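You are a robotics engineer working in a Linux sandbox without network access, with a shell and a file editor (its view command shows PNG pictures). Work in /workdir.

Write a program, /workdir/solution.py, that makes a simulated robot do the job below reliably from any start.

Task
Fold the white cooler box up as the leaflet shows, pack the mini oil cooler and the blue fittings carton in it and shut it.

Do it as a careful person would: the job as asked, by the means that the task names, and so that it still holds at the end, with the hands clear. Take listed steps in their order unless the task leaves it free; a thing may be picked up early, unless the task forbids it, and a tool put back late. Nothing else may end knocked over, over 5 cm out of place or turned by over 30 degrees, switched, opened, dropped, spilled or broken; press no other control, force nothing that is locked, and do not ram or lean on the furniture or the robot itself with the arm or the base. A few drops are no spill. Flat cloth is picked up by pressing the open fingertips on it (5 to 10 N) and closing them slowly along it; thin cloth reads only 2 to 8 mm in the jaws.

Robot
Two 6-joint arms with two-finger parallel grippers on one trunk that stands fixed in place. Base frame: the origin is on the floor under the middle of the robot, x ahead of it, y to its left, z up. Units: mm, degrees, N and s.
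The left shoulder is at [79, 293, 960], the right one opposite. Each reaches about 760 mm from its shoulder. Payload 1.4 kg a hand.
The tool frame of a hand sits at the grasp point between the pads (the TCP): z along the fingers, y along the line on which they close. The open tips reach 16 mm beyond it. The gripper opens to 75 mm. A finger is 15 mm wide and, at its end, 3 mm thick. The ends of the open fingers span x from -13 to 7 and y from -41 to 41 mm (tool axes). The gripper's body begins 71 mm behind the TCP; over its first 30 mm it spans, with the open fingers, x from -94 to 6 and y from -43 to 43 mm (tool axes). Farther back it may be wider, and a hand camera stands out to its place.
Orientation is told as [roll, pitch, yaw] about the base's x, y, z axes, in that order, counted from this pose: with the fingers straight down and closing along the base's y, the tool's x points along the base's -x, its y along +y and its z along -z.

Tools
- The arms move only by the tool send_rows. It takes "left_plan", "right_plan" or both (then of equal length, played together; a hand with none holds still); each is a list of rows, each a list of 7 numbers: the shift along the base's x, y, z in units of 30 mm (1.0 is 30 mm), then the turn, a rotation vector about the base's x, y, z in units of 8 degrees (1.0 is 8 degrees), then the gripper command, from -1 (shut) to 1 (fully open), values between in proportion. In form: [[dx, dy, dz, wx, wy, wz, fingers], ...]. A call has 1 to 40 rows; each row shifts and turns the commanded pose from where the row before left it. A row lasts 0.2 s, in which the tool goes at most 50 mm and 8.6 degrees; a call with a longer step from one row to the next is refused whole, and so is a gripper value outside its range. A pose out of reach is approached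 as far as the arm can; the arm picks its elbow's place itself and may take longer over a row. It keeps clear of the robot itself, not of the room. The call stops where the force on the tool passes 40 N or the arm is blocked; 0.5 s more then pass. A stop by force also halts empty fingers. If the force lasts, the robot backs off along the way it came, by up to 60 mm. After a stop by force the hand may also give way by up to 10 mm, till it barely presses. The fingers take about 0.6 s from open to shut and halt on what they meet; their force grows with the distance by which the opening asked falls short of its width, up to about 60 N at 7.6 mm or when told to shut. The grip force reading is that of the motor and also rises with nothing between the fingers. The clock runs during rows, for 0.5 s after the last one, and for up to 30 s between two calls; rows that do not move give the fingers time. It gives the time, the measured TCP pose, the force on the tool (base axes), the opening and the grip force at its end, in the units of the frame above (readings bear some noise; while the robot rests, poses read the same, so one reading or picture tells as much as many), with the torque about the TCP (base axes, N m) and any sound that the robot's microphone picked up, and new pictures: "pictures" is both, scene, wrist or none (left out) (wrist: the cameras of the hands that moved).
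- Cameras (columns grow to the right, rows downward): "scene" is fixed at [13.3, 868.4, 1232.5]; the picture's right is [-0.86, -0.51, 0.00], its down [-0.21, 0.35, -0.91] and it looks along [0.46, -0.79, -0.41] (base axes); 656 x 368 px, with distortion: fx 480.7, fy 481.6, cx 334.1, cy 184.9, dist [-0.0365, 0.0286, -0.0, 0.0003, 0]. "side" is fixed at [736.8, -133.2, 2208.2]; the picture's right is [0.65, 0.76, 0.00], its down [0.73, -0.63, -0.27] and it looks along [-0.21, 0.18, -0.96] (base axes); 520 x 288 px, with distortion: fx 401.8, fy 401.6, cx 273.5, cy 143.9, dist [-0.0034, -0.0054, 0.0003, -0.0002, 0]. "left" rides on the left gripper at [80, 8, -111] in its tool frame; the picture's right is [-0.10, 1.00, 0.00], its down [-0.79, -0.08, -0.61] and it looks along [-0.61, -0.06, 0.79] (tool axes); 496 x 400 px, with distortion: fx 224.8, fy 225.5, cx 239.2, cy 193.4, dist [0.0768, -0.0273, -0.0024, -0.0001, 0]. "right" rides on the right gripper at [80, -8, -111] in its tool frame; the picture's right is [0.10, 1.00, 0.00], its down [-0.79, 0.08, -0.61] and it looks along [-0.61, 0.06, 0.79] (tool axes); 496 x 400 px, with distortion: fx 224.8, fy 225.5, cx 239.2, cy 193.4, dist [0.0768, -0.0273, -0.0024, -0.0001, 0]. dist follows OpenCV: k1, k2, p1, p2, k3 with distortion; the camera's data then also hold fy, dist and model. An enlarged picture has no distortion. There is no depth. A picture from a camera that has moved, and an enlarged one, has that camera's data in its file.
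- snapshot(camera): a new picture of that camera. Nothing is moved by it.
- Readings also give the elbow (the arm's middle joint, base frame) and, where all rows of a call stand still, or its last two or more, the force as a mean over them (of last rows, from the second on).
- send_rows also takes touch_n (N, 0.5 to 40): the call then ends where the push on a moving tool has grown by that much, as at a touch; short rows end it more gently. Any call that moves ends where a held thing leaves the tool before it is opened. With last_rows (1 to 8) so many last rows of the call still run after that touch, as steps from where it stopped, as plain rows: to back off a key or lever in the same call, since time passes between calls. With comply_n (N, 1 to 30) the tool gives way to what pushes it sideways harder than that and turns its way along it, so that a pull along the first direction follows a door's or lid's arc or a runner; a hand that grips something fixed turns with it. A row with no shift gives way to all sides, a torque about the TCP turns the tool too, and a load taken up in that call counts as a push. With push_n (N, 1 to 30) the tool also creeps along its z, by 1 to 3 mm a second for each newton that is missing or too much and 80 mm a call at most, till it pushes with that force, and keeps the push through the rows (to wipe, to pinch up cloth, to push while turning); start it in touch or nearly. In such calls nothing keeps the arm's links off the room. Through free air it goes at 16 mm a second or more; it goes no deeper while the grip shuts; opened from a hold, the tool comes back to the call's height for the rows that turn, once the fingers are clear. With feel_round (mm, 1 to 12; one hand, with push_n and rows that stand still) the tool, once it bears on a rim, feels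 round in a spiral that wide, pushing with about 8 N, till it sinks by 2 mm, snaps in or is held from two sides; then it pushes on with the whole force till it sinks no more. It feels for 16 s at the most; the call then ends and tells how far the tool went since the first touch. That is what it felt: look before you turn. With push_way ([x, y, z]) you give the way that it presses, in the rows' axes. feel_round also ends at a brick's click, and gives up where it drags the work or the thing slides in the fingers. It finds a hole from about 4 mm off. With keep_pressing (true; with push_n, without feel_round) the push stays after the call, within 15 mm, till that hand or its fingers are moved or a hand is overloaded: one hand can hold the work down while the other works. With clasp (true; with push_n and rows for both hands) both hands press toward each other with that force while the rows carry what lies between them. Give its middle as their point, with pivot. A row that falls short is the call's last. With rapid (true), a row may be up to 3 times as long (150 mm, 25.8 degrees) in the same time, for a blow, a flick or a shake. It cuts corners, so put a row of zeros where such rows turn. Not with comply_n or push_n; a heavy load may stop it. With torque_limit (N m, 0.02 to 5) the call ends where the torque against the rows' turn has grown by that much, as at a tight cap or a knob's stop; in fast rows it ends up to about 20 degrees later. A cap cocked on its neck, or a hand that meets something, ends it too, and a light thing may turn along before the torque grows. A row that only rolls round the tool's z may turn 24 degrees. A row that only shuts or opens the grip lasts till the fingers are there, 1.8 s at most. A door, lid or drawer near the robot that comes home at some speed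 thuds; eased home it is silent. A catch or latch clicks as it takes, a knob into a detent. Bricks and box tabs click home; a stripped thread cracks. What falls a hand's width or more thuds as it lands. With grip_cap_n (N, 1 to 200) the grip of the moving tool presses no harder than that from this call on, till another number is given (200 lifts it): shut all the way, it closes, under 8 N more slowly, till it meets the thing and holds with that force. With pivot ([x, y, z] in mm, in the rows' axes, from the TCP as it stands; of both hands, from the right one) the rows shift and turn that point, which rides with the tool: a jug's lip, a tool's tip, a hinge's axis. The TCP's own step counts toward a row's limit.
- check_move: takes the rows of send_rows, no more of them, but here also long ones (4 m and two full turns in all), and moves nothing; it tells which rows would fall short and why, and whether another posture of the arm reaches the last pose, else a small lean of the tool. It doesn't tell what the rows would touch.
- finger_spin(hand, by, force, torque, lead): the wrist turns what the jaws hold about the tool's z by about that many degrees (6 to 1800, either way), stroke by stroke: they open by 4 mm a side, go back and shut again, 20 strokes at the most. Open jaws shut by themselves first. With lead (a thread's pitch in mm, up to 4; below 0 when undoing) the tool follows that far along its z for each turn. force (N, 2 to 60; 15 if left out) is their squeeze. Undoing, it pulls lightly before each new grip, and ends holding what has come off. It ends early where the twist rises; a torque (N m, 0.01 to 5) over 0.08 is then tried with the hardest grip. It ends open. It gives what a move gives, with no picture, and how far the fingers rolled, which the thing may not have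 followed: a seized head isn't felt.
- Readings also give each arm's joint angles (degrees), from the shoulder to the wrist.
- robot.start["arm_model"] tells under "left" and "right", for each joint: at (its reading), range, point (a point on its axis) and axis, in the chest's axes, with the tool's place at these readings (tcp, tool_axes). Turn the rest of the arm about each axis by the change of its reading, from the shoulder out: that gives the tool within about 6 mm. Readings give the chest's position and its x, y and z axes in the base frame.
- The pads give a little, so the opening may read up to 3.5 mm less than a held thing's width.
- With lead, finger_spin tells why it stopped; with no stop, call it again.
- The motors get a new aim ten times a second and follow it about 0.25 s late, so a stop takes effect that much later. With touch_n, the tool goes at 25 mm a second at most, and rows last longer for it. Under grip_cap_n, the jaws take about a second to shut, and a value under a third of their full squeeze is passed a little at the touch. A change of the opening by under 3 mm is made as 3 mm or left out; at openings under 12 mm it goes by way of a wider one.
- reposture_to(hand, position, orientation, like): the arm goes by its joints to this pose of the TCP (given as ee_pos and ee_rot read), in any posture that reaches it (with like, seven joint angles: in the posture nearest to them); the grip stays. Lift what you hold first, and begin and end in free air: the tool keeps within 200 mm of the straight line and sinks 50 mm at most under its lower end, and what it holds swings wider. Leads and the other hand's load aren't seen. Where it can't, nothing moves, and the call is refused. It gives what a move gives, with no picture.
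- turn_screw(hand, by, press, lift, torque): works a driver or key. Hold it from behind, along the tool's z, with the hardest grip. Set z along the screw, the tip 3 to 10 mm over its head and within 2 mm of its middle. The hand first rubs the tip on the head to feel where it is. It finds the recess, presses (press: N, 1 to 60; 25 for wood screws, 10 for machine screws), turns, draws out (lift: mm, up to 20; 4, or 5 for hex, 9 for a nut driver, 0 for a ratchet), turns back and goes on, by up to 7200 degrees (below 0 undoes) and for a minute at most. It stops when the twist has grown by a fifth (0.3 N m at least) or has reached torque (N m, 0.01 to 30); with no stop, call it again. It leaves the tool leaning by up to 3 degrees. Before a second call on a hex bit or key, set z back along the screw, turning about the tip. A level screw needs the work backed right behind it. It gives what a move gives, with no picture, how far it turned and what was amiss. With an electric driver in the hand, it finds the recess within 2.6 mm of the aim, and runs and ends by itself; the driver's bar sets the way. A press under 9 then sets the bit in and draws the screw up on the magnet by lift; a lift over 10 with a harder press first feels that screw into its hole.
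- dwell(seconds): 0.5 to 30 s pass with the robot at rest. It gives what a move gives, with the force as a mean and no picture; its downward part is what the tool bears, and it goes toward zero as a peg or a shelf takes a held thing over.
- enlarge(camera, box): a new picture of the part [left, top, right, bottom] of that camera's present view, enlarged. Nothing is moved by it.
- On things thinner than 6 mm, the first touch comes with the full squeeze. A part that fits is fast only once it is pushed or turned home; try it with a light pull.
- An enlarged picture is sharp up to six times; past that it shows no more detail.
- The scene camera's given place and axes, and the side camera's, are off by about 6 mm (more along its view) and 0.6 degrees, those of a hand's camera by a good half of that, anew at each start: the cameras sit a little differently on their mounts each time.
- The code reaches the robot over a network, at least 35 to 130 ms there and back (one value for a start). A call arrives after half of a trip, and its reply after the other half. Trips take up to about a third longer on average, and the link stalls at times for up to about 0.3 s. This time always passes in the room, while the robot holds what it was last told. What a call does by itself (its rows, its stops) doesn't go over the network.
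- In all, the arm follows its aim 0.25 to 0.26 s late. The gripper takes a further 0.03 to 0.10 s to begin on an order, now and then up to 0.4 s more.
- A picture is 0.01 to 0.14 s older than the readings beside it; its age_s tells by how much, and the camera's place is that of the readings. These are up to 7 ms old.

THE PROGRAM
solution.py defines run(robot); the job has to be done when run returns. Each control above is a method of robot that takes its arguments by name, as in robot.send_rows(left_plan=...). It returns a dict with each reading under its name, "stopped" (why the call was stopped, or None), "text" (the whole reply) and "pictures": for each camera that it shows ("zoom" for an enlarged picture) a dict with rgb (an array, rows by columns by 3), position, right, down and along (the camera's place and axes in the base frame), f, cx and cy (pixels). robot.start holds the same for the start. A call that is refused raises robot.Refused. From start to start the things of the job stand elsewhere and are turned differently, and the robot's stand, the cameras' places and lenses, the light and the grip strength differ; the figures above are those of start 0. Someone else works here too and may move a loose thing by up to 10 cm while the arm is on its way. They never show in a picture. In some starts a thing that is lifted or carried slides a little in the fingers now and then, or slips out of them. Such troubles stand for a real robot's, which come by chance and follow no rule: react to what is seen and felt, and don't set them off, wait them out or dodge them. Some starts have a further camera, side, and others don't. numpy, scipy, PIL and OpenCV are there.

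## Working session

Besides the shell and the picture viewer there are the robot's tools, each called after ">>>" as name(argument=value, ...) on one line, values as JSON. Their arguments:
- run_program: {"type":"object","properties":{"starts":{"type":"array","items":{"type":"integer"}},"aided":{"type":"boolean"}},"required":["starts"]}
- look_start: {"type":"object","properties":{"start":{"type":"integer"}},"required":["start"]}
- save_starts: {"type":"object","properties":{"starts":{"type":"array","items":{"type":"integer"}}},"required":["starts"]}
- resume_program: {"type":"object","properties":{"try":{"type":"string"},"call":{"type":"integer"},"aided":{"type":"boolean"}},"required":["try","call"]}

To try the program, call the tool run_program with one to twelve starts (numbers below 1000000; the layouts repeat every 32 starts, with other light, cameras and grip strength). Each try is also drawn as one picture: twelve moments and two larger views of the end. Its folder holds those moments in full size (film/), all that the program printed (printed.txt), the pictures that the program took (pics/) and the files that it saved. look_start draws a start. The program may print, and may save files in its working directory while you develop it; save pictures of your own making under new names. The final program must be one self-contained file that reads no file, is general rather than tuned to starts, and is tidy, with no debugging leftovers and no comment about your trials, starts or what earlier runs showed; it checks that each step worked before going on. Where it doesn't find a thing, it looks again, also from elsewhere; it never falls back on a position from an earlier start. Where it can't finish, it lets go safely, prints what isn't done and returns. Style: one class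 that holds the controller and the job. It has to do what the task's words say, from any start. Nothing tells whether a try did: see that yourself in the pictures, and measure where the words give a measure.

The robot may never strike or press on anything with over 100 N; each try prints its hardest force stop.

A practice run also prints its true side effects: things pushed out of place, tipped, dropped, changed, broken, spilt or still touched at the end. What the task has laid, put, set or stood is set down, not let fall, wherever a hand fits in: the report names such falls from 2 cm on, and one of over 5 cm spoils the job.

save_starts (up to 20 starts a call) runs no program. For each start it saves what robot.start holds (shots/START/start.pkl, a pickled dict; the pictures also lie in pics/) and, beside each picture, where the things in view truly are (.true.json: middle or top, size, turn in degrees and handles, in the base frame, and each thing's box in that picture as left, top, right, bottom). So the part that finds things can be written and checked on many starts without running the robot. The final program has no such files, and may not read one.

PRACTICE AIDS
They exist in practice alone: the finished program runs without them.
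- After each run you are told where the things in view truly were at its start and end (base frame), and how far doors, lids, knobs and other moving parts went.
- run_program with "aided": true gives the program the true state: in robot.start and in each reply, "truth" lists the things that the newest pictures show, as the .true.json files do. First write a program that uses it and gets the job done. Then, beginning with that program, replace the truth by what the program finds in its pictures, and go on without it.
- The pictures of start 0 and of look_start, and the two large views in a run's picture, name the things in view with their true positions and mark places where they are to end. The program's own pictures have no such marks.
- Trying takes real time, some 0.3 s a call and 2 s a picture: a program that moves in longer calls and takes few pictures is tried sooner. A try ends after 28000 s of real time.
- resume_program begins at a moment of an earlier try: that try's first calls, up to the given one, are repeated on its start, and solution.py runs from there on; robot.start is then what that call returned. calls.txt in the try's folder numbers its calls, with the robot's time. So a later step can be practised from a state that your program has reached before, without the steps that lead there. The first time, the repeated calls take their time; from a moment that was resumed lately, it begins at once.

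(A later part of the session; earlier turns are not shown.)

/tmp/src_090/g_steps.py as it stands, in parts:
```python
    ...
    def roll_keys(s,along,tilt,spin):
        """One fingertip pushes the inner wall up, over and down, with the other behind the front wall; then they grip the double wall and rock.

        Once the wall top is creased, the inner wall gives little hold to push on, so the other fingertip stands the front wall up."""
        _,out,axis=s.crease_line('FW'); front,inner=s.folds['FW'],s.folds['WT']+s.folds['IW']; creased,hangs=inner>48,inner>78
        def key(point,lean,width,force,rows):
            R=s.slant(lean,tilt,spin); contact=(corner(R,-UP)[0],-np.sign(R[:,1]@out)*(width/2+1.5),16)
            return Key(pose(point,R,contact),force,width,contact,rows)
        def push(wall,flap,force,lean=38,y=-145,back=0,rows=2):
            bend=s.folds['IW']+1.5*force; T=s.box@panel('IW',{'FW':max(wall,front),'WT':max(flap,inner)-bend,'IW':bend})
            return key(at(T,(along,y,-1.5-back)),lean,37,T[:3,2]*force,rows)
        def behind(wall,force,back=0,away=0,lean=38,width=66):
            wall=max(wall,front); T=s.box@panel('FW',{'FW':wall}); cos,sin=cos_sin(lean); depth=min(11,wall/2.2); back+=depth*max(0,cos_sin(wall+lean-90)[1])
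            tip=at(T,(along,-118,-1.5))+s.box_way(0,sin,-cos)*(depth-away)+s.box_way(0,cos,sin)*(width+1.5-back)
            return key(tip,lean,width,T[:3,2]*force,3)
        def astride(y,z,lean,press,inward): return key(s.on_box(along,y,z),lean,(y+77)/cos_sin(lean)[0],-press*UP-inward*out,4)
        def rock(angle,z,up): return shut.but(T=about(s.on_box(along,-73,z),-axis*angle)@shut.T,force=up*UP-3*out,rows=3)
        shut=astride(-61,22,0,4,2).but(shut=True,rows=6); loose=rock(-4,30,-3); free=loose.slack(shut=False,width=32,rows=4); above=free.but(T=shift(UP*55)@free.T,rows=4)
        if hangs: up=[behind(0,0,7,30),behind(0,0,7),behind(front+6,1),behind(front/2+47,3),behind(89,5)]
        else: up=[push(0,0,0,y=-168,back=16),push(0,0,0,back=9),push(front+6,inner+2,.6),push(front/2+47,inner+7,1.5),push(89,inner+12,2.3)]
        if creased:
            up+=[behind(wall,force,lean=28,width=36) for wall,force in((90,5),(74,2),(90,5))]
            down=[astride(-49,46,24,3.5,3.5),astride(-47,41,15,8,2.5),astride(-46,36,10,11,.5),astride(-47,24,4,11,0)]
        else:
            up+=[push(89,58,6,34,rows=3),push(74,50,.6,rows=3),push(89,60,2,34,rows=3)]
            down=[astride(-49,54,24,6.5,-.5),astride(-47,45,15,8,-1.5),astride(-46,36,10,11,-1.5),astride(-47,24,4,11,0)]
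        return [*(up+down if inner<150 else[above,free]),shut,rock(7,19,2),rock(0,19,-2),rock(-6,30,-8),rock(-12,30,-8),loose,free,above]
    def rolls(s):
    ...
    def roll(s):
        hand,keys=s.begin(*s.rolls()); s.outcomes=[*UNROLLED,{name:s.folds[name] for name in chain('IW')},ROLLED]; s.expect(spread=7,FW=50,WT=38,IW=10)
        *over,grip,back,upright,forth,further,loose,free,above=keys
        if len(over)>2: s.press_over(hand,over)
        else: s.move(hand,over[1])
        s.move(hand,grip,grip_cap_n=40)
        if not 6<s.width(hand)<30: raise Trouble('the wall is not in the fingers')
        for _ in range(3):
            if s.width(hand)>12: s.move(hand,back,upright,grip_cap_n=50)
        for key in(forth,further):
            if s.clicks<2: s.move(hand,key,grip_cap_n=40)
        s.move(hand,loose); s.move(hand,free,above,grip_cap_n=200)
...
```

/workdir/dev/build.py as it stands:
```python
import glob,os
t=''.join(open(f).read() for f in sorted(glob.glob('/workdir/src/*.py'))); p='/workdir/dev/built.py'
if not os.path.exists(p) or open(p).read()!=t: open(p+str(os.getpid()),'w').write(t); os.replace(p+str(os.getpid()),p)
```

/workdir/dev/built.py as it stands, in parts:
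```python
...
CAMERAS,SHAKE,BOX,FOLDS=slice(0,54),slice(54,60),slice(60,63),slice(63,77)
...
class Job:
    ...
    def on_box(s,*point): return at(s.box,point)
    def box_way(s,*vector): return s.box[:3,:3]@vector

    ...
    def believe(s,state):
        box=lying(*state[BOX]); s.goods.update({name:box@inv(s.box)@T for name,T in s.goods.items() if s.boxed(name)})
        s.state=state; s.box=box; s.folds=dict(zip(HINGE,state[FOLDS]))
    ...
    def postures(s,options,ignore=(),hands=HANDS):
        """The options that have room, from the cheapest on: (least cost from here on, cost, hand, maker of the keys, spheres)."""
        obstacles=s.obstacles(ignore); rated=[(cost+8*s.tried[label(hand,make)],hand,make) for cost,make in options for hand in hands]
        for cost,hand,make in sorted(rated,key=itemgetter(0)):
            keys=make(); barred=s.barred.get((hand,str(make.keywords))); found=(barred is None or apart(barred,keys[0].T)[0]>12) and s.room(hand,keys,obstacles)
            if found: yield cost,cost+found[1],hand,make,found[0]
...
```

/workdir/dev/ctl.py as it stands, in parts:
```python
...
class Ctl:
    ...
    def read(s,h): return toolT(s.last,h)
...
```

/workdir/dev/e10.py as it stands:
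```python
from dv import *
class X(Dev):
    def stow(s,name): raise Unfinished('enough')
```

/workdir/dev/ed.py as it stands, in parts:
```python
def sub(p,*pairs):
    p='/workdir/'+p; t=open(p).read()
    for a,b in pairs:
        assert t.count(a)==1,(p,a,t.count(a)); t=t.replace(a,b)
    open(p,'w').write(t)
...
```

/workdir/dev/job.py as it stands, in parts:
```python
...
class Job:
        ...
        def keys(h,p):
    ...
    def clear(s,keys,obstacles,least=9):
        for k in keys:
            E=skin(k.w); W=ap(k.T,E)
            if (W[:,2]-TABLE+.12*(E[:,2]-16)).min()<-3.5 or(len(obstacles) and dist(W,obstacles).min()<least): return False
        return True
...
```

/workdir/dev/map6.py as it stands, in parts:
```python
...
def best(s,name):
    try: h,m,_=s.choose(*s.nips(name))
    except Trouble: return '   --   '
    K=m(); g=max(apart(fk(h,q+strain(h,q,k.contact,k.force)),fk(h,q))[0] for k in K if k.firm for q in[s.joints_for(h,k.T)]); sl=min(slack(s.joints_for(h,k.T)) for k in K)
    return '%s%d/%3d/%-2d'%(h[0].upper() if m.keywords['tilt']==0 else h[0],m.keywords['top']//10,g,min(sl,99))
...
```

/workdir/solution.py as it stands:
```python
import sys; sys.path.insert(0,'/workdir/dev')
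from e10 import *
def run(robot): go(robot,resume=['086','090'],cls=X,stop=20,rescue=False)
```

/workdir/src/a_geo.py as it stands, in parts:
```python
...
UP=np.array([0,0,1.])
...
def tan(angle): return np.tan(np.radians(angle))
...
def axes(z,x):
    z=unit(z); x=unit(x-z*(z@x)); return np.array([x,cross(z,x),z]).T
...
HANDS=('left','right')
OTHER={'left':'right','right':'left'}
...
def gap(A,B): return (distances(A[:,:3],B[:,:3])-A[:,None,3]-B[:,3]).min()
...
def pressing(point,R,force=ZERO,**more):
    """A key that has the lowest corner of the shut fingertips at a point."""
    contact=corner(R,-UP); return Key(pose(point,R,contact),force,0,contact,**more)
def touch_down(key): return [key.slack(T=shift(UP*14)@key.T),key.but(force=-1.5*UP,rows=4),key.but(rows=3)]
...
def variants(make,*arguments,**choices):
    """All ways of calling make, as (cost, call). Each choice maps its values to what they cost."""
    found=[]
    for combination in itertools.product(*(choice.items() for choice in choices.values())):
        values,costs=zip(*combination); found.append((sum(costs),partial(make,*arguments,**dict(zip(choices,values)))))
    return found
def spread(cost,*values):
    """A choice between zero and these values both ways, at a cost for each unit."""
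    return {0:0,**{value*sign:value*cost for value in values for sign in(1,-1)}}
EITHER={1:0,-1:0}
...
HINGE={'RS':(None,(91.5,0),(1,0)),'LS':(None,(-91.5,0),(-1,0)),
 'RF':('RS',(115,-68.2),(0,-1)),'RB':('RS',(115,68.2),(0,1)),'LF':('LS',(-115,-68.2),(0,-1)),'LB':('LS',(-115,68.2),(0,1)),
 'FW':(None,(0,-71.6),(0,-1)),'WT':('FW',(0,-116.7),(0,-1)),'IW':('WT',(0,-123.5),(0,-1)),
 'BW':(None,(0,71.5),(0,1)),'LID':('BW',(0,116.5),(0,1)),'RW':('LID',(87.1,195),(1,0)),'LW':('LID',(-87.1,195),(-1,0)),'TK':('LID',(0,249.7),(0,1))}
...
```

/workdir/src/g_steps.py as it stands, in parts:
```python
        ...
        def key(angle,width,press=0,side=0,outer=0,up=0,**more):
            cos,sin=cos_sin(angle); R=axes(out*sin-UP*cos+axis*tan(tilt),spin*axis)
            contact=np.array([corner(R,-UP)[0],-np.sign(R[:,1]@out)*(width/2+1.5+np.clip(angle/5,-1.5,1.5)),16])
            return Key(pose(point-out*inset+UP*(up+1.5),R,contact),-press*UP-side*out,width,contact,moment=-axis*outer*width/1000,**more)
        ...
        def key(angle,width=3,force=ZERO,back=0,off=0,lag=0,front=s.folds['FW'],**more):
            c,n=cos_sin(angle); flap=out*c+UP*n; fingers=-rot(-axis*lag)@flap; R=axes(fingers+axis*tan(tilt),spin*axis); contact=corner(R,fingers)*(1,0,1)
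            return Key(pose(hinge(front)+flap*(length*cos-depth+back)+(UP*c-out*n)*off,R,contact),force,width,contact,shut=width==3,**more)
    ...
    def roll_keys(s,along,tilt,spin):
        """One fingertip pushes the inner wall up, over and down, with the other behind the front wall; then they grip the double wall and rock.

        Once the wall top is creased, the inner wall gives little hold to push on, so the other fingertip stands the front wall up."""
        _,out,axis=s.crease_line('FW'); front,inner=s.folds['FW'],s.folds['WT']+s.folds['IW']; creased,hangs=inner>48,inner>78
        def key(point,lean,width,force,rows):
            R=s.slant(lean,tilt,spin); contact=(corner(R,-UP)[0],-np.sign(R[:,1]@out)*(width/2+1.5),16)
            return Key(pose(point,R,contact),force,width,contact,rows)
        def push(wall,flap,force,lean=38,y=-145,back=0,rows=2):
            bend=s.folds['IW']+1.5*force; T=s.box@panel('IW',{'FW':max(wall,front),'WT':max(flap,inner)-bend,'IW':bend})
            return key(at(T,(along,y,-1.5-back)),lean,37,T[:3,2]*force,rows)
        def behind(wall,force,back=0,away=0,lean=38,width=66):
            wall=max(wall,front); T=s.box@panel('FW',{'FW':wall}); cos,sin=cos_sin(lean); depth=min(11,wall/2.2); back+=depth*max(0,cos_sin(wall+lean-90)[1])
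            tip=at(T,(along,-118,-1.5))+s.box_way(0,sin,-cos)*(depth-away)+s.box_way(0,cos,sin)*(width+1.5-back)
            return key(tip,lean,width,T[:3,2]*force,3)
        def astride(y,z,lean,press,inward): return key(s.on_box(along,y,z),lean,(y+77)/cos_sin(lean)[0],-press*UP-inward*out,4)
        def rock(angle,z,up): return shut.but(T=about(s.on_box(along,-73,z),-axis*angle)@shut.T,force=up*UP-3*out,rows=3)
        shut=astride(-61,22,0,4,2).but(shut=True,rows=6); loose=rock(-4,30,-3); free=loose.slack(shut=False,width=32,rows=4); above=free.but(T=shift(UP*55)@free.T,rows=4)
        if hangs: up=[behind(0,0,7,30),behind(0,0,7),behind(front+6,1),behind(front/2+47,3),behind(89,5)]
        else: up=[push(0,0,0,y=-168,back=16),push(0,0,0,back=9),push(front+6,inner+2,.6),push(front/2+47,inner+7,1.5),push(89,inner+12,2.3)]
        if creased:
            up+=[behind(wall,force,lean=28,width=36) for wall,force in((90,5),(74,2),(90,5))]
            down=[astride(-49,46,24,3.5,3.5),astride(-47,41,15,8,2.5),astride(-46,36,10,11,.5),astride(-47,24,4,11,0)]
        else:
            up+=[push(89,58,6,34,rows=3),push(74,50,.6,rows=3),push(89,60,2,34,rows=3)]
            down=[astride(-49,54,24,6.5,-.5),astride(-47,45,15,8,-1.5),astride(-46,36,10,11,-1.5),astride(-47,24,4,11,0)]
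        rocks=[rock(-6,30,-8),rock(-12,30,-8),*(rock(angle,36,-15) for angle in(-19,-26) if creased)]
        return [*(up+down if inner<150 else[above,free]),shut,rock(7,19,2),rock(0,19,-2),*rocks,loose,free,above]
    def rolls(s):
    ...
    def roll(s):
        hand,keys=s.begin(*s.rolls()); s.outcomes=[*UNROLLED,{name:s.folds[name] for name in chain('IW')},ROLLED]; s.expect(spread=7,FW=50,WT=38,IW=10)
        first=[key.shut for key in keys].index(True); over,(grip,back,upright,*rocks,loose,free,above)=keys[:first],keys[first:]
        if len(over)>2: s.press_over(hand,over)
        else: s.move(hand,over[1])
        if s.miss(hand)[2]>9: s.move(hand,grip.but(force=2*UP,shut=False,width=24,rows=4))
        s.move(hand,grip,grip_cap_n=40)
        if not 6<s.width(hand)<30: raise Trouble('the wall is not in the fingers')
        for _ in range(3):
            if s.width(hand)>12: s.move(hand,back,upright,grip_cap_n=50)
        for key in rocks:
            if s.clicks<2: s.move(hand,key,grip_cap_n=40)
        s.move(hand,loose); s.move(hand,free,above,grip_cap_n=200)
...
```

```bash
cd /workdir; cat src/f_plan.py | cut -c1-280; grep -n "def pressing" -A12 src/a_geo.py | cut -c1-240; grep -n "def touch_down" -A5 src/a_geo.py | cut -c1-240; grep -n "def leaning" -A6 src/a_geo.py | cut -c1-240;  grep -n "def slant" -A6 src/*.py | cut -c1-240
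```

```text
    # ---- Choosing postures

    def obstacles(s,ignore=(),*swept):
        """Points on whatever stands up from the table, and on what a step will sweep, in the base frame."""
        box=np.vstack([cloud(s.folds,[n for n in PANELS if n not in ignore or n is None]),*swept])
        return np.vstack([at(s.box,box[box[:,2]>8]),s.furniture,*(outline_of(n,T) for n,T in s.goods.items() if n not in ignore)])
    def room(s,hand,keys,obstacles,margin=4):
        """For each key the spheres that the arm takes up, and what the posture costs; None if there is no room for it."""
        joints,taken=[],[]
        for key in keys:
            q=s.joints_for(hand,key.T)
            if q is None or slack(q)<4 or q[2]<30: return None
            joints.append(q)
        for key,q in zip(keys,joints):
            outline=skin(round(key.width)); loaded=q+strain(hand,q,key.contact,key.force)
            if slack(loaded)<1.5 or(at(key.T,outline)[:,2]+.12*(outline[:,2]-16)).min()<TABLE-3.5: return None
            if key.firm and apart(fk(hand,loaded),fk(hand,q))[0]>TRAVEL+4: return None
            if key.force[2]<-8 and(at(key.T,key.contact)[:2]<s.edges+12).any(): return None
            taken.append(np.vstack([spheres(hand,q,key.width),spheres(hand,loaded,key.width)]))
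            if off_platform(taken[-1])<3 or len(obstacles) and clearance(key.T,key.width,obstacles)<margin: return None
        return np.array(taken),max(0,20-min(map(slack,joints)))*.5+max(0,22-off_platform(np.vstack(taken)))*.5
    def postures(s,options,ignore=(),hands=HANDS):
        """The options that have room, from the cheapest on: (least cost from here on, cost, hand, maker of the keys, spheres)."""
        obstacles=s.obstacles(ignore); rated=[(cost+8*s.tried[label(hand,make)],hand,make) for cost,make in options for hand in hands]
        for cost,hand,make in sorted(rated,key=itemgetter(0)):
            keys=make(); barred=s.barred.get((hand,str(make.keywords))); found=(barred is None or apart(barred,keys[0].T)[0]>12) and s.room(hand,keys,obstacles)
            if found: yield cost,cost+found[1],hand,make,found[0]
    def choose(s,options,ignore=(),pins=None,hands=HANDS):
        """The best posture, as (hand, maker of its keys, key with which the other hand pins the box or None)."""
        best=(np.inf,); pins=pins and lru_cache(pins)
        for least,cost,hand,make,taken in s.postures(options,ignore,hands):
            for more,pin,beside in pins(OTHER[hand]) if pins else[(0,None,None)]:
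                if cost+more>=best[0]: break
                distance=gap(np.vstack(taken),beside[0]) if pin else 50; crossed=SIDE[hand]*(beside[0,0,1]-taken[0,0,1]) if pin else 0
                total=cost+more+max(0,50-distance)*.5+max(0,crossed)*.1
                if distance>0 and total<best[0]: best=(total,hand,make,pin)
            if least>best[0]-2: break
        if len(best)==1: raise NoRoom
        return best[1:]
    def pins_on(s,spots,press,swept,hand):
        """The ways for a hand to press on one of these spots of the box, from the best on: (cost, key, spheres)."""
        obstacles=s.obstacles(SIZE,*swept); found=[]
        for(i,spot),lean,swing,roll in itertools.product(enumerate(spots),(8,20,32,44,54),(0,-30,30,-60,60),(0,-45,45,-90,90)):
            point=s.on_box(*np.r_[spot,1.5][:3]); key=pressing(point,leaning(hand,point,lean,roll,swing)); force=bearable(hand,key,press); key.force=-force*UP
            room=force and s.room(hand,[key],obstacles,10)
            if room: found.append((i*1.5+lean*.1+abs(swing)*.05+abs(roll)*.02+(press-force)*1.2,key,room[0]))
        return sorted(found,key=itemgetter(0))
    def approach(s,hand,make,pin,goods):
        """Pins the box if need be and brings a hand to its first key, looking on the way. Gives its keys."""
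        def vetted(keys):
            if not s.allows(hand,keys): raise Short('the robot has no room for this posture')
            return keys
        other,was,first=OTHER[hand],s.box,make()[0]
        s.rise(); s.goto({hand:s.hover(hand,first),other:s.hover(other,pin or Key(PARK[other],width=s.key[other].width))})
        s.check(*[other]*bool(pin),hand,goods=goods); keys=make()
        if np.greater(apart(keys[0].T,first.T),(14,7)).any(): raise Trouble('things have moved')
        vetted(keys)
        if pin:
            pin=pin.but(T=s.box@inv(was)@pin.T); above,*down=touch_down(pin)
            s.move(other,above); s.settle(other); s.move(other,*down); s.pins[other]=pin
        s.move(hand,keys[0]); s.settle(hand); s.look(hand,search=(0,0)); keys=vetted(make()); s.move(hand,keys[0]); s.settle(hand)
        return keys
    def begin(s,options,ignore=(),pins=None,goods=()):
        """Takes up the best posture that the robot allows. Gives the hand and its keys."""
        for _ in range(8):
            hand,make,pin=s.choose(options,ignore,pins); s.tried[label(hand,make)]+=1
            try: return hand,s.approach(hand,make,pin,goods)
            except Short: s.barred[hand,str(make.keywords)]=make()[0].T
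        raise NoRoom
159:def pressing(point,R,force=ZERO,**more):
160-    """A key that has the lowest corner of the shut fingertips at a point."""
161-    contact=corner(R,-UP); return Key(pose(point,R,contact),force,0,contact,**more)
162-def touch_down(key): return [key.slack(T=shift(UP*14)@key.T),key.but(force=-1.5*UP,rows=4),key.but(rows=3)]
163-def bearable(hand,key,press):
164-    """The downward force, up to the one wanted, that the soft joints give within their travel."""
165-    q=ik(hand,key.T)
166-    if q is None: return 0
167-    give=apart(fk(hand,q+strain(hand,q,key.contact,-20*UP)),key.T)[0]/20
168-    return min(press,(TRAVEL+4)/give,13000/norm((key.T[:3,3]-SHOULDER[hand])[:2]))
169-def variants(make,*arguments,**choices):
170-    """All ways of calling make, as (cost, call). Each choice maps its values to what they cost."""
171-    found=[]
162:def touch_down(key): return [key.slack(T=shift(UP*14)@key.T),key.but(force=-1.5*UP,rows=4),key.but(rows=3)]
163-def bearable(hand,key,press):
164-    """The downward force, up to the one wanted, that the soft joints give within their travel."""
165-    q=ik(hand,key.T)
166-    if q is None: return 0
167-    give=apart(fk(hand,q+strain(hand,q,key.contact,-20*UP)),key.T)[0]/20
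136:def leaning(hand,point,lean,roll=0,swing=0):
137-    """Tool axes for work at a point, with the fingers leaning away from the shoulder."""
138-    out=rot(UP*swing)@unit((point-SHOULDER[hand])*(1,1,0)); cos,sin=cos_sin(lean)
139-    return axes(out*sin-UP*cos,-out)@rot(UP*roll)
140-def raised(hand,T,height):
141-    """A pose above another, leaning as much more as the arm needs to get there."""
142-    tip=at(T,TIP)+UP*height; axis=unit(cross(tip-SHOULDER[hand],UP))
src/g_steps.py:212:    def slant(s,lean,tilt,spin):
src/g_steps.py-213-        """Tool axes that close across the box, with the fingers leaning towards its back."""
src/g_steps.py-214-        cos,sin=cos_sin(lean); return axes(s.box_way(tan(tilt),sin,-cos),s.box_way(spin,0,0))
src/g_steps.py-215-    def wall_pins(s,hand):
src/g_steps.py-216-        """The ways for a hand to press on the front wall, from the best on."""
src/g_steps.py-217-        def make(along,tilt,lean,spin): return [pressing(s.on_box(along,-68.5,47),s.slant(lean,tilt,spin),s.box_way(0,4,-15))]
src/g_steps.py-218-        options=variants(make,along=spread(.1,25),tilt=spread(.15,15,28),lean={40:0,30:3},spin=EITHER)
```

```bash
cd /workdir; python3 - <<'E'
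import sys; sys.path.insert(0,'dev')
from ed import *
sub('src/g_steps.py',
("        rocks=[rock(-6,30,-8),rock(-12,30,-8),*(rock(angle,36,-15) for angle in(-19,-26) if creased)]\n        return [*(up+down if inner<150 else[above,free]),shut,rock(7,19,2),rock(0,19,-2),*rocks,loose,free,above]",
 "        return [*(up+down if inner<150 else[above,free]),shut,rock(7,19,2),rock(0,19,-2),rock(-6,30,-8),rock(-12,30,-8),loose,free,above]"),
("        first=[key.shut for key in keys].index(True); over,(grip,back,upright,*rocks,loose,free,above)=keys[:first],keys[first:]\n",
 "        *over,grip,back,upright,forth,further,loose,free,above=keys\n"),
("for key in rocks:","for key in(forth,further):"))
E
python3 dev/build.py; grep -n "def corner" -A5 src/a_geo.py | cut -c1-220; grep -n "def spread" -A3 src/*.py | cut -c1-200; grep -n "def base_pins" -A3 src/*.py | cut -c1-220
cat > /tmp/t1.py <<'E'
import sys; sys.path.insert(0,'/workdir/dev')
from dv import *
import time
class X(Dev):
    def ridge_keys(s,along,tilt,spin):
        return touch_down(pressing(s.on_box(along,-66.5,51),axes(s.box_way(tan(tilt),0,-1),s.box_way(0,spin,0)),-28*UP))
s=X(None,('090_start36',319)); s.tried.clear()
for box in [None,(365,30,-10),(380,60,15)]:
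    if box: st=s.state.copy(); st[BOX]=box; s.believe(st)
    print('box',s.state[BOX])
    t=time.time()
    R={h:list(s.postures(variants(s.ridge_keys,along=spread(.02,25,50,75),tilt=spread(.15,12,25),spin=EITHER),HINGE,[h])) for h in HANDS}
    for h in HANDS: print(h,len(R[h]),[tuple(m.keywords.values()) for _,_,_,m,_ in R[h]][:14])
    print(time.time()-t)
    opts=variants(s.roll_keys,along=spread(.05,20,45),tilt=spread(.15,12,25),spin=EITHER)
    for _,c,h,m,taken in s.postures(opts,HINGE):
        A=np.vstack(taken[-8:-2]); best=max([(gap(A,np.vstack(tk)),tuple(mm.keywords.values())) for _,_,_,mm,tk in R[OTHER[h]]] or [(-99,0)])
        print(' ',h,tuple(m.keywords.values()),'%.1f'%c,'%.0f'%best[0],best[1])
E
python3 /tmp/t1.py 2>&1 | cut -c1-260 | head -80
```

```text
128:def corner(R,way):
129-    """The point of the shut fingertips that lies foremost along a direction."""
130-    corners=np.array([(x,y,15.5) for x in(5.5,-4) for y in(2.5,-2.5)]); lead=corners@R.T@way; weight=np.exp((lead-lead.max())/.7)
131-    return weight@corners/weight.sum()
132-def leading(R,way,depth):
133-    """The tip, set forward to where the shut fingers meet an edge that they push along a direction, so far up."""
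src/a_geo.py:175:def spread(cost,*values):
src/a_geo.py-176-    """A choice between zero and these values both ways, at a cost for each unit."""
src/a_geo.py-177-    return {0:0,**{value*sign:value*cost for value in values for sign in(1,-1)}}
src/a_geo.py-178-EITHER={1:0,-1:0}
src/g_steps.py:55:    def base_pins(s,swept): return partial(s.pins_on,[(0,30),(40,30),(-40,30),(0,10)],22,swept)
src/g_steps.py-56-    def hoists(s): return *s.pinches(s.hoist_keys,'WT',top={88:0,75:4}),s.base_pins([cloud({'FW':88,'WT':25},['IW'])])
src/g_steps.py-57-    def hoist(s):
src/g_steps.py-58-        hand,keys=s.begin(*s.hoists()); s.expect(FW=45); s.move(hand,keys[1]); s.move(hand,*keys[2:6],grip_cap_n=50)
box [352.3  37.1   9.3]
left 25 [(0, 0, 1), (25, 0, 1), (-25, 0, 1), (50, 0, 1), (-50, 0, 1), (-75, 0, 1), (0, 12, 1), (0, -12, 1), (25, 12, 1), (-25, 12, 1), (-25, -12, 1), (50, 12, 1), (-50, 12, 1), (-50, -12, 1)]
right 45 [(0, 0, 1), (0, 0, -1), (25, 0, 1), (25, 0, -1), (-25, 0, -1), (50, 0, 1), (50, 0, -1), (-50, 0, -1), (75, 0, 1), (75, 0, -1), (-75, 0, -1), (0, 12, -1), (0, -12, 1), (0, -12, -1)]
0.4649784564971924
  right (0, 0, -1) 0.0 -37 (-75, 25, 1)
  right (20, 0, -1) 1.0 -19 (-75, 25, 1)
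  right (-20, 0, -1) 1.0 -42 (-50, 25, 1)
  right (0, 12, -1) 1.8 -36 (-75, 25, 1)
  right (0, -12, -1) 7.2 -16 (-75, 25, 1)
  right (45, 0, -1) 3.2 6 (-75, 25, 1)
  right (-45, 0, -1) 2.2 -42 (-25, 25, 1)
  right (20, 12, -1) 2.8 -35 (-50, 25, 1)
  right (-20, 12, -1) 2.8 -38 (-75, 25, 1)
  right (-20, -12, -1) 5.9 -35 (-75, 25, 1)
  right (0, 25, -1) 3.8 -35 (-75, 25, 1)
  right (45, 12, -1) 4.0 -15 (-75, 25, 1)
  right (-45, 12, -1) 4.0 -45 (-50, 25, 1)
  right (-45, -12, -1) 4.8 -37 (-50, 25, 1)
  right (20, 25, -1) 4.8 -40 (-50, 25, 1)
  right (-20, 25, -1) 6.8 -47 (-75, 25, 1)
  right (45, 25, -1) 6.0 -34 (-75, 25, 1)
box [365.  30. -10.]
left 21 [(0, 0, 1), (25, 0, 1), (-25, 0, 1), (50, 0, 1), (-50, 0, 1), (-75, 0, 1), (0, 12, 1), (25, 12, 1), (-25, 12, 1), (-25, -12, 1), (50, 12, 1), (-50, 12, 1), (-50, -12, 1), (75, 12, 1)]
right 31 [(0, 0, -1), (25, 0, -1), (-25, 0, -1), (50, 0, -1), (-50, 0, -1), (75, 0, -1), (-75, 0, -1), (0, 12, -1), (0, -12, -1), (25, 12, -1), (25, -12, -1), (-25, 12, -1), (-25, -12, -1), (50, 12, -1)]
0.38772034645080566
  right (0, 0, -1) 0.0 -40 (-75, 12, 1)
  right (20, 0, -1) 1.0 -33 (-25, 25, 1)
  right (-20, 0, -1) 1.0 -44 (-25, 12, 1)
  right (0, 12, -1) 1.8 -44 (-75, 12, 1)
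  right (0, -12, -1) 4.0 -36 (-25, 25, 1)
  right (45, 0, -1) 2.2 -18 (-75, 12, 1)
  right (-45, 0, -1) 2.2 -41 (-50, 12, 1)
  right (20, 12, -1) 2.8 -37 (-75, 12, 1)
  right (20, -12, -1) 7.0 -23 (-75, 12, 1)
  right (-20, 12, -1) 2.8 -47 (0, 25, 1)
  right (-20, -12, -1) 3.4 -37 (-25, 25, 1)
  right (0, 25, -1) 4.6 -48 (-75, 12, 1)
  right (45, 12, -1) 4.0 -30 (-75, 12, 1)
  right (45, -12, -1) 11.7 -2 (-75, 12, 1)
  right (-45, 12, -1) 9.4 -45 (-75, 12, 1)
  right (-45, -12, -1) 4.0 -41 (-25, 12, 1)
  right (20, 25, -1) 4.8 -41 (-75, 12, 1)
  right (-20, -25, -1) 12.6 -30 (-75, 12, 1)
  right (45, 25, -1) 6.0 -33 (-25, 25, 1)
  right (-45, -25, -1) 11.1 -39 (-25, 25, 1)
box [380.  60.  15.]
left 22 [(0, 0, 1), (25, 0, 1), (-25, 0, 1), (-50, 0, 1), (-75, 0, 1), (0, 12, 1), (25, 12, 1), (-25, 12, 1), (-25, -12, 1), (50, 12, 1), (-50, 12, 1), (-50, -12, 1), (75, 12, 1), (-75, 12, 1)]
right 49 [(0, 0, 1), (0, 0, -1), (25, 0, 1), (25, 0, -1), (-25, 0, 1), (-25, 0, -1), (50, 0, 1), (50, 0, -1), (-50, 0, 1), (-50, 0, -1), (75, 0, 1), (-75, 0, 1), (-75, 0, -1), (0, 12, 1)]
0.45097851753234863
  right (0, 0, -1) 1.4 -37 (-75, 25, 1)
  right (20, 0, -1) 5.9 -24 (-75, 25, 1)
  right (-20, 0, -1) 1.0 -43 (-50, 25, 1)
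  right (0, 12, -1) 1.8 -37 (-75, 25, 1)
  right (-45, 0, -1) 2.2 -42 (-75, 25, 1)
  right (20, 12, -1) 2.8 -38 (-75, 25, 1)
  right (-20, 12, -1) 2.8 -37 (-75, 25, 1)
  right (0, 25, -1) 3.8 -45 (-75, 25, 1)
  right (45, 12, -1) 4.0 -27 (-75, 25, 1)
  right (-45, 12, -1) 4.0 -49 (-75, 25, 1)
  right (-45, -12, -1) 10.0 -41 (-75, 25, 1)
  right (20, 25, -1) 4.8 -40 (-75, 25, 1)
  right (-20, 25, -1) 4.8 -57 (-75, 25, 1)
  right (45, 25, -1) 6.0 -34 (-75, 25, 1)
  right (-45, 25, -1) 6.0 -55 (75, 12, 1)
```

```bash
cd /workdir; cp /tmp/src_090/*.py src/; python3 dev/build.py; python3 dev/fmt.py /tmp/final.py; wc /tmp/final.py; python3 -c "
import ast
a=ast.dump(ast.parse(open('/tmp/final.py').read())); b=ast.dump(ast.parse(open('dev/built.py').read())); print(a==b,len(a),len(b))"; cat dev/fmt.py | head -30 | cut -c1-200; sed -n 1,60p /tmp/final.py; ls runs | awk -F_start '$1>=73{printf "%s ",$0}' | cut -c1-1200
```

```text
2286 lines, widest 120
  2286  13544 106860 /tmp/final.py
False 543850 541212
"""dev/built.py -> tidy source.  fmt.py OUT"""
import ast,io,sys,tokenize,textwrap,keyword
sys.path.insert(0,'/workdir/dev'); import build
W=120; INF=(1e9,[])
class Group:
    def __init__(s,pre,o,nodes,c): s.pre,s.o,s.nodes,s.c=pre,o,nodes,c; s.t=None
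class Atom:
    def __init__(s,pre,t,kind): s.pre,s.t,s.kind=pre,t,kind
def bare(nodes,opened):
    g=nodes[0] if len(nodes)==1 else None
    return g.nodes if g and opened[1]=='(' and g.t is None and g.o=='(' and any(n.t=='for' for n in g.nodes) else nodes
def tree(line):
    stack=[[]]; opens=[]; end=0
    for tok in tokenize.generate_tokens(io.StringIO(line).readline):
        if not tok.string.strip(): continue
        pre=line[end:tok.start[1]]; end=tok.end[1]
        if tok.type==tokenize.OP and tok.string in'([{': opens.append((pre,tok.string)); stack.append([])
        elif tok.type==tokenize.OP and tok.string in')]}': nodes=bare(stack.pop(),opens[-1]); stack[-1].append(Group(*opens.pop(),nodes,tok.string))
        else: stack[-1].append(Atom(pre,tok.string,tok.type))
    return stack[0]
def raw(nodes): return ''.join(n.pre+(n.t if n.t is not None else n.o+raw(n.nodes)+n.c) for n in nodes)
def text(nodes): return raw(nodes).lstrip()
LEVELS=[{'for'},{','},{'if','else'},{'or'},{'and'},{'<','>','<=','>=','==','!='},{'|'},{'&'},{'+','-'},{'*','/','@'}]
def parts_of(nodes):
    for level,ops in enumerate(LEVELS):
        cuts=[]; lam=0; seen=False
        for i,n in enumerate(nodes):
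            if n.t=='lambda': lam+=1
            elif n.t==':' and lam: lam-=1
            elif lam: pass
"""Folds the flat blank into a box as its leaflet shows, packs the cooler and the carton, and shuts the lid.

Lengths are in mm, angles in degrees and forces in N. A pose is a 4 x 4 matrix. The box's own frame lies in the middle
of its base, with x towards its right side and y towards its lid.
"""

import itertools
import re
from collections import ChainMap, Counter
from contextlib import suppress
from functools import lru_cache, partial
from operator import itemgetter
from types import SimpleNamespace

import cv2
import numpy as np
from scipy.spatial.transform import Rotation


# ---- Geometry

UP = np.array([0, 0, 1.0])
ZERO = np.zeros(3)


def unit(v):
    v = np.asarray(v, float)
    return v / np.sqrt(v @ v)


def norm(v):
    return np.linalg.norm(v, axis=-1)


def cross(a, b):
    return np.array([a[1] * b[2] - a[2] * b[1], a[2] * b[0] - a[0] * b[2], a[0] * b[1] - a[1] * b[0]])


def cos_sin(angle):
    return np.cos(np.radians(angle)), np.sin(np.radians(angle))


def tan(angle):
    return np.tan(np.radians(angle))


def ramp(value, low, high):
    return np.clip((value - low) / (high - low), 0, 1)


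def rot(vector):
    return cv2.Rodrigues(np.radians(np.asarray(vector, float)))[0]


def rotvec(R):
    return np.degrees(Rotation.from_matrix(R).as_rotvec())


def TF(R, p):
    T = np.eye(4)
073_start4 074_start4 075_start1 075_start2 075_start5 075_start7 076_start1 077_start1 078_start3 078_start6 078_start8 078_start9 079_start3 079_start6 079_start8 080_start11 080_start12 080_start3 080_start8 081_start10 081_start11 081_start13 081_start4 082_start0 082_start1 082_start14 082_start16 083_start0 083_start11 083_start16 083_start2 084_start11 084_start15 084_start5 084_start7 085_start17 085_start35 085_start40 085_start44 086_start18 086_start19 086_start32 086_start34 087_start34 088_start34 089_start34 090_start33 090_start36 090_start38 090_start48 091_start34 092_start36 
```

```bash
cd /workdir; python3 - <<'E'
import ast,difflib
a=ast.unparse(ast.parse(open('/tmp/final.py').read())).splitlines(); b=ast.unparse(ast.parse(open('dev/built.py').read())).splitlines()
d=[l for l in difflib.unified_diff(b,a,lineterm='',n=0) if not l.startswith('@@')]
print(len(d)); print('\n'.join(x[:150] for x in d[:24]))
E
for r in 081_start4 074_start4 083_start2 086_start34 082_start1 090_start33; do echo $r; grep -E "nipWT|hoistWT|roll:" runs/$r/steps.txt | sed -E 's/ [lr][0-9]+!?//g; s/ B[0-9,-]+ e[0-9,-]+//' | cut -c1-130 | head -5; done
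```

```text
1479
--- 
+++ 
-Lengths are in mm, angles in degrees and forces in N. A pose is a 4 x 4 matrix. The box's own frame lies
-in the middle of its base, with x towards its right side and y towards its lid.
+Lengths are in mm, angles in degrees and forces in N. A pose is a 4 x 4 matrix. The box's own frame lies in the middle
+of its base, with x towards its right side and y towards its lid.
-    """A wanted tool pose with an opening, and the force and moment that its contact point is to exert (if firm, in full)."""
-
-    def __init__(s, T, force=ZERO, width=0, contact=TIP, rows=1, moment=ZERO, shut=False, firm=False):
-        s.T, s.width, s.rows, s.shut, s.firm = (T, width, rows, shut, firm)
-        s.force, s.contact, s.moment = np.array([force, contact, moment], float)
-
-    def but(s, **changes):
-        return Key(**{**vars(s), 'rows': 1, **changes})
-
-    def slack(s, **changes):
-        return s.but(force=ZERO, moment=ZERO, **changes)
-
-    def towards(s, goal, t):
-        mixed = {n: getattr(s, n) * (1 - t) + getattr(goal, n) * t for n in ('force', 'width', 'contact', 'moment')}
-        return Key(blend(s.T, goal.T, t), shut=goal.shut, **mixed)
+    """A wanted tool pose with an opening, and the force and moment that its contact point is to exert (if firm, in
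+    full).
+    """
081_start4
 nipWT:R(26,-7,1,42) WT7-4 [250 t451]
 nipWT:R(26,0,1,42) WT16-3 RF82+6 [263 t470]
 hoistWT:R(0,0,1,15,75) FW38+1 RF86-1 [279 t499]
 roll:R(20,0,-1) HEARD(click, click) DECIDE(90,80,99) FW90-0 WT79+1 IW100-1 RS89+1 RF90+0 [315 t546]
074_start4
 nipWT:L(26,0,1,42)
083_start2
 nipWT:R(26,-7,1,42) WT10-3 [268 t496]
 hoistWT:R(22,-30,1,15,75) FW30+2 WT13-2 [286 t527]
 roll:R(20,0,-1) DECIDE(52,57,57) FW52+1 WT54+3 IW61-3 RF87+1 [327 t596]
 roll:R(0,0,-1) TROUBLE(the inner wall does not go down) DECIDE(53,55,59) [365 t660]
 roll:R(-20,0,-1) DECIDE(21,53,53) FW18+1 WT54-6 RF84+6? [405 t732]
086_start34
 nipWT:R(26,0,1,42) WT11-2 [274 t517]
 hoistWT:R(22,-37,1,28,75) FW30+2 [294 t558]
 roll:R(20,0,-1) TROUBLE(the inner wall does not go down) DECIDE(51,36,28) FW52+0 WT54-13 IW8+15 [334 t643]
 roll:R(0,0,-1) TROUBLE(the inner wall does not go down) DECIDE(51,46,19) WT54-6 IW9+6 [373 t732]
 roll:R(20,12,-1) TROUBLE(the inner wall does not go down) DECIDE(51,51,13) [413 t851]
082_start1
 nipWT:R(26,-7,1,42) IW3+2 WT7-2 [219 t407]
 nipWT:R(26,0,1,42) IW13-6 WT11+4 [234 t429]
 hoistWT:R(0,0,1,15,75) IW15-9 FW37+2 [251 t462]
 roll:R(-20,12,-1) DECIDE(89,80,99) LS88-2 IW102-3 WT77+3 FW90-0 RF90+0 RS90+2 [283 t506]
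090_start33
 nipWT:R(26,-7,1,42) WT3+6 IW14-7 [235 t469]
 hoistWT:R(0,0,1,15,75) FW38+1 [252 t500]
 roll:R(20,0,-1) DECIDE(88,80,100) LS88-0 LF90-1 FW90-2 WT77+3 IW102-2 [284 t551]
```

```bash
cd /workdir; cat > dev/same.py <<'E'
import ast,sys,difflib
sys.path.insert(0,'/workdir/dev'); import build
def canon(f):
    t=ast.parse(open(f).read())
    for n in ast.walk(t):
        if isinstance(n,ast.Name) and n.id=='self': n.id='s'
        if isinstance(n,ast.arg) and n.arg=='self': n.arg='s'
        if isinstance(n,(ast.Module,ast.FunctionDef,ast.ClassDef)) and ast.get_docstring(n): n.body[0].value.value=' '.join(n.body[0].value.value.split())
    return ast.unparse(t).splitlines()
d=[l for l in difflib.unified_diff(canon('/workdir/dev/built.py'),canon(sys.argv[1]),lineterm='',n=0) if not l.startswith('@@')]
print('differences',len(d)); print('\n'.join(x[:160] for x in d[:12]))
E
python3 dev/same.py /tmp/final.py; cp /tmp/final.py dev/built.py; printf "import sys; sys.path.insert(0,'/workdir/dev')\nfrom dv import *\ndef run(robot): go(robot,stop=1800,rescue=False)\n" > solution.py
```

```text
differences 0
```

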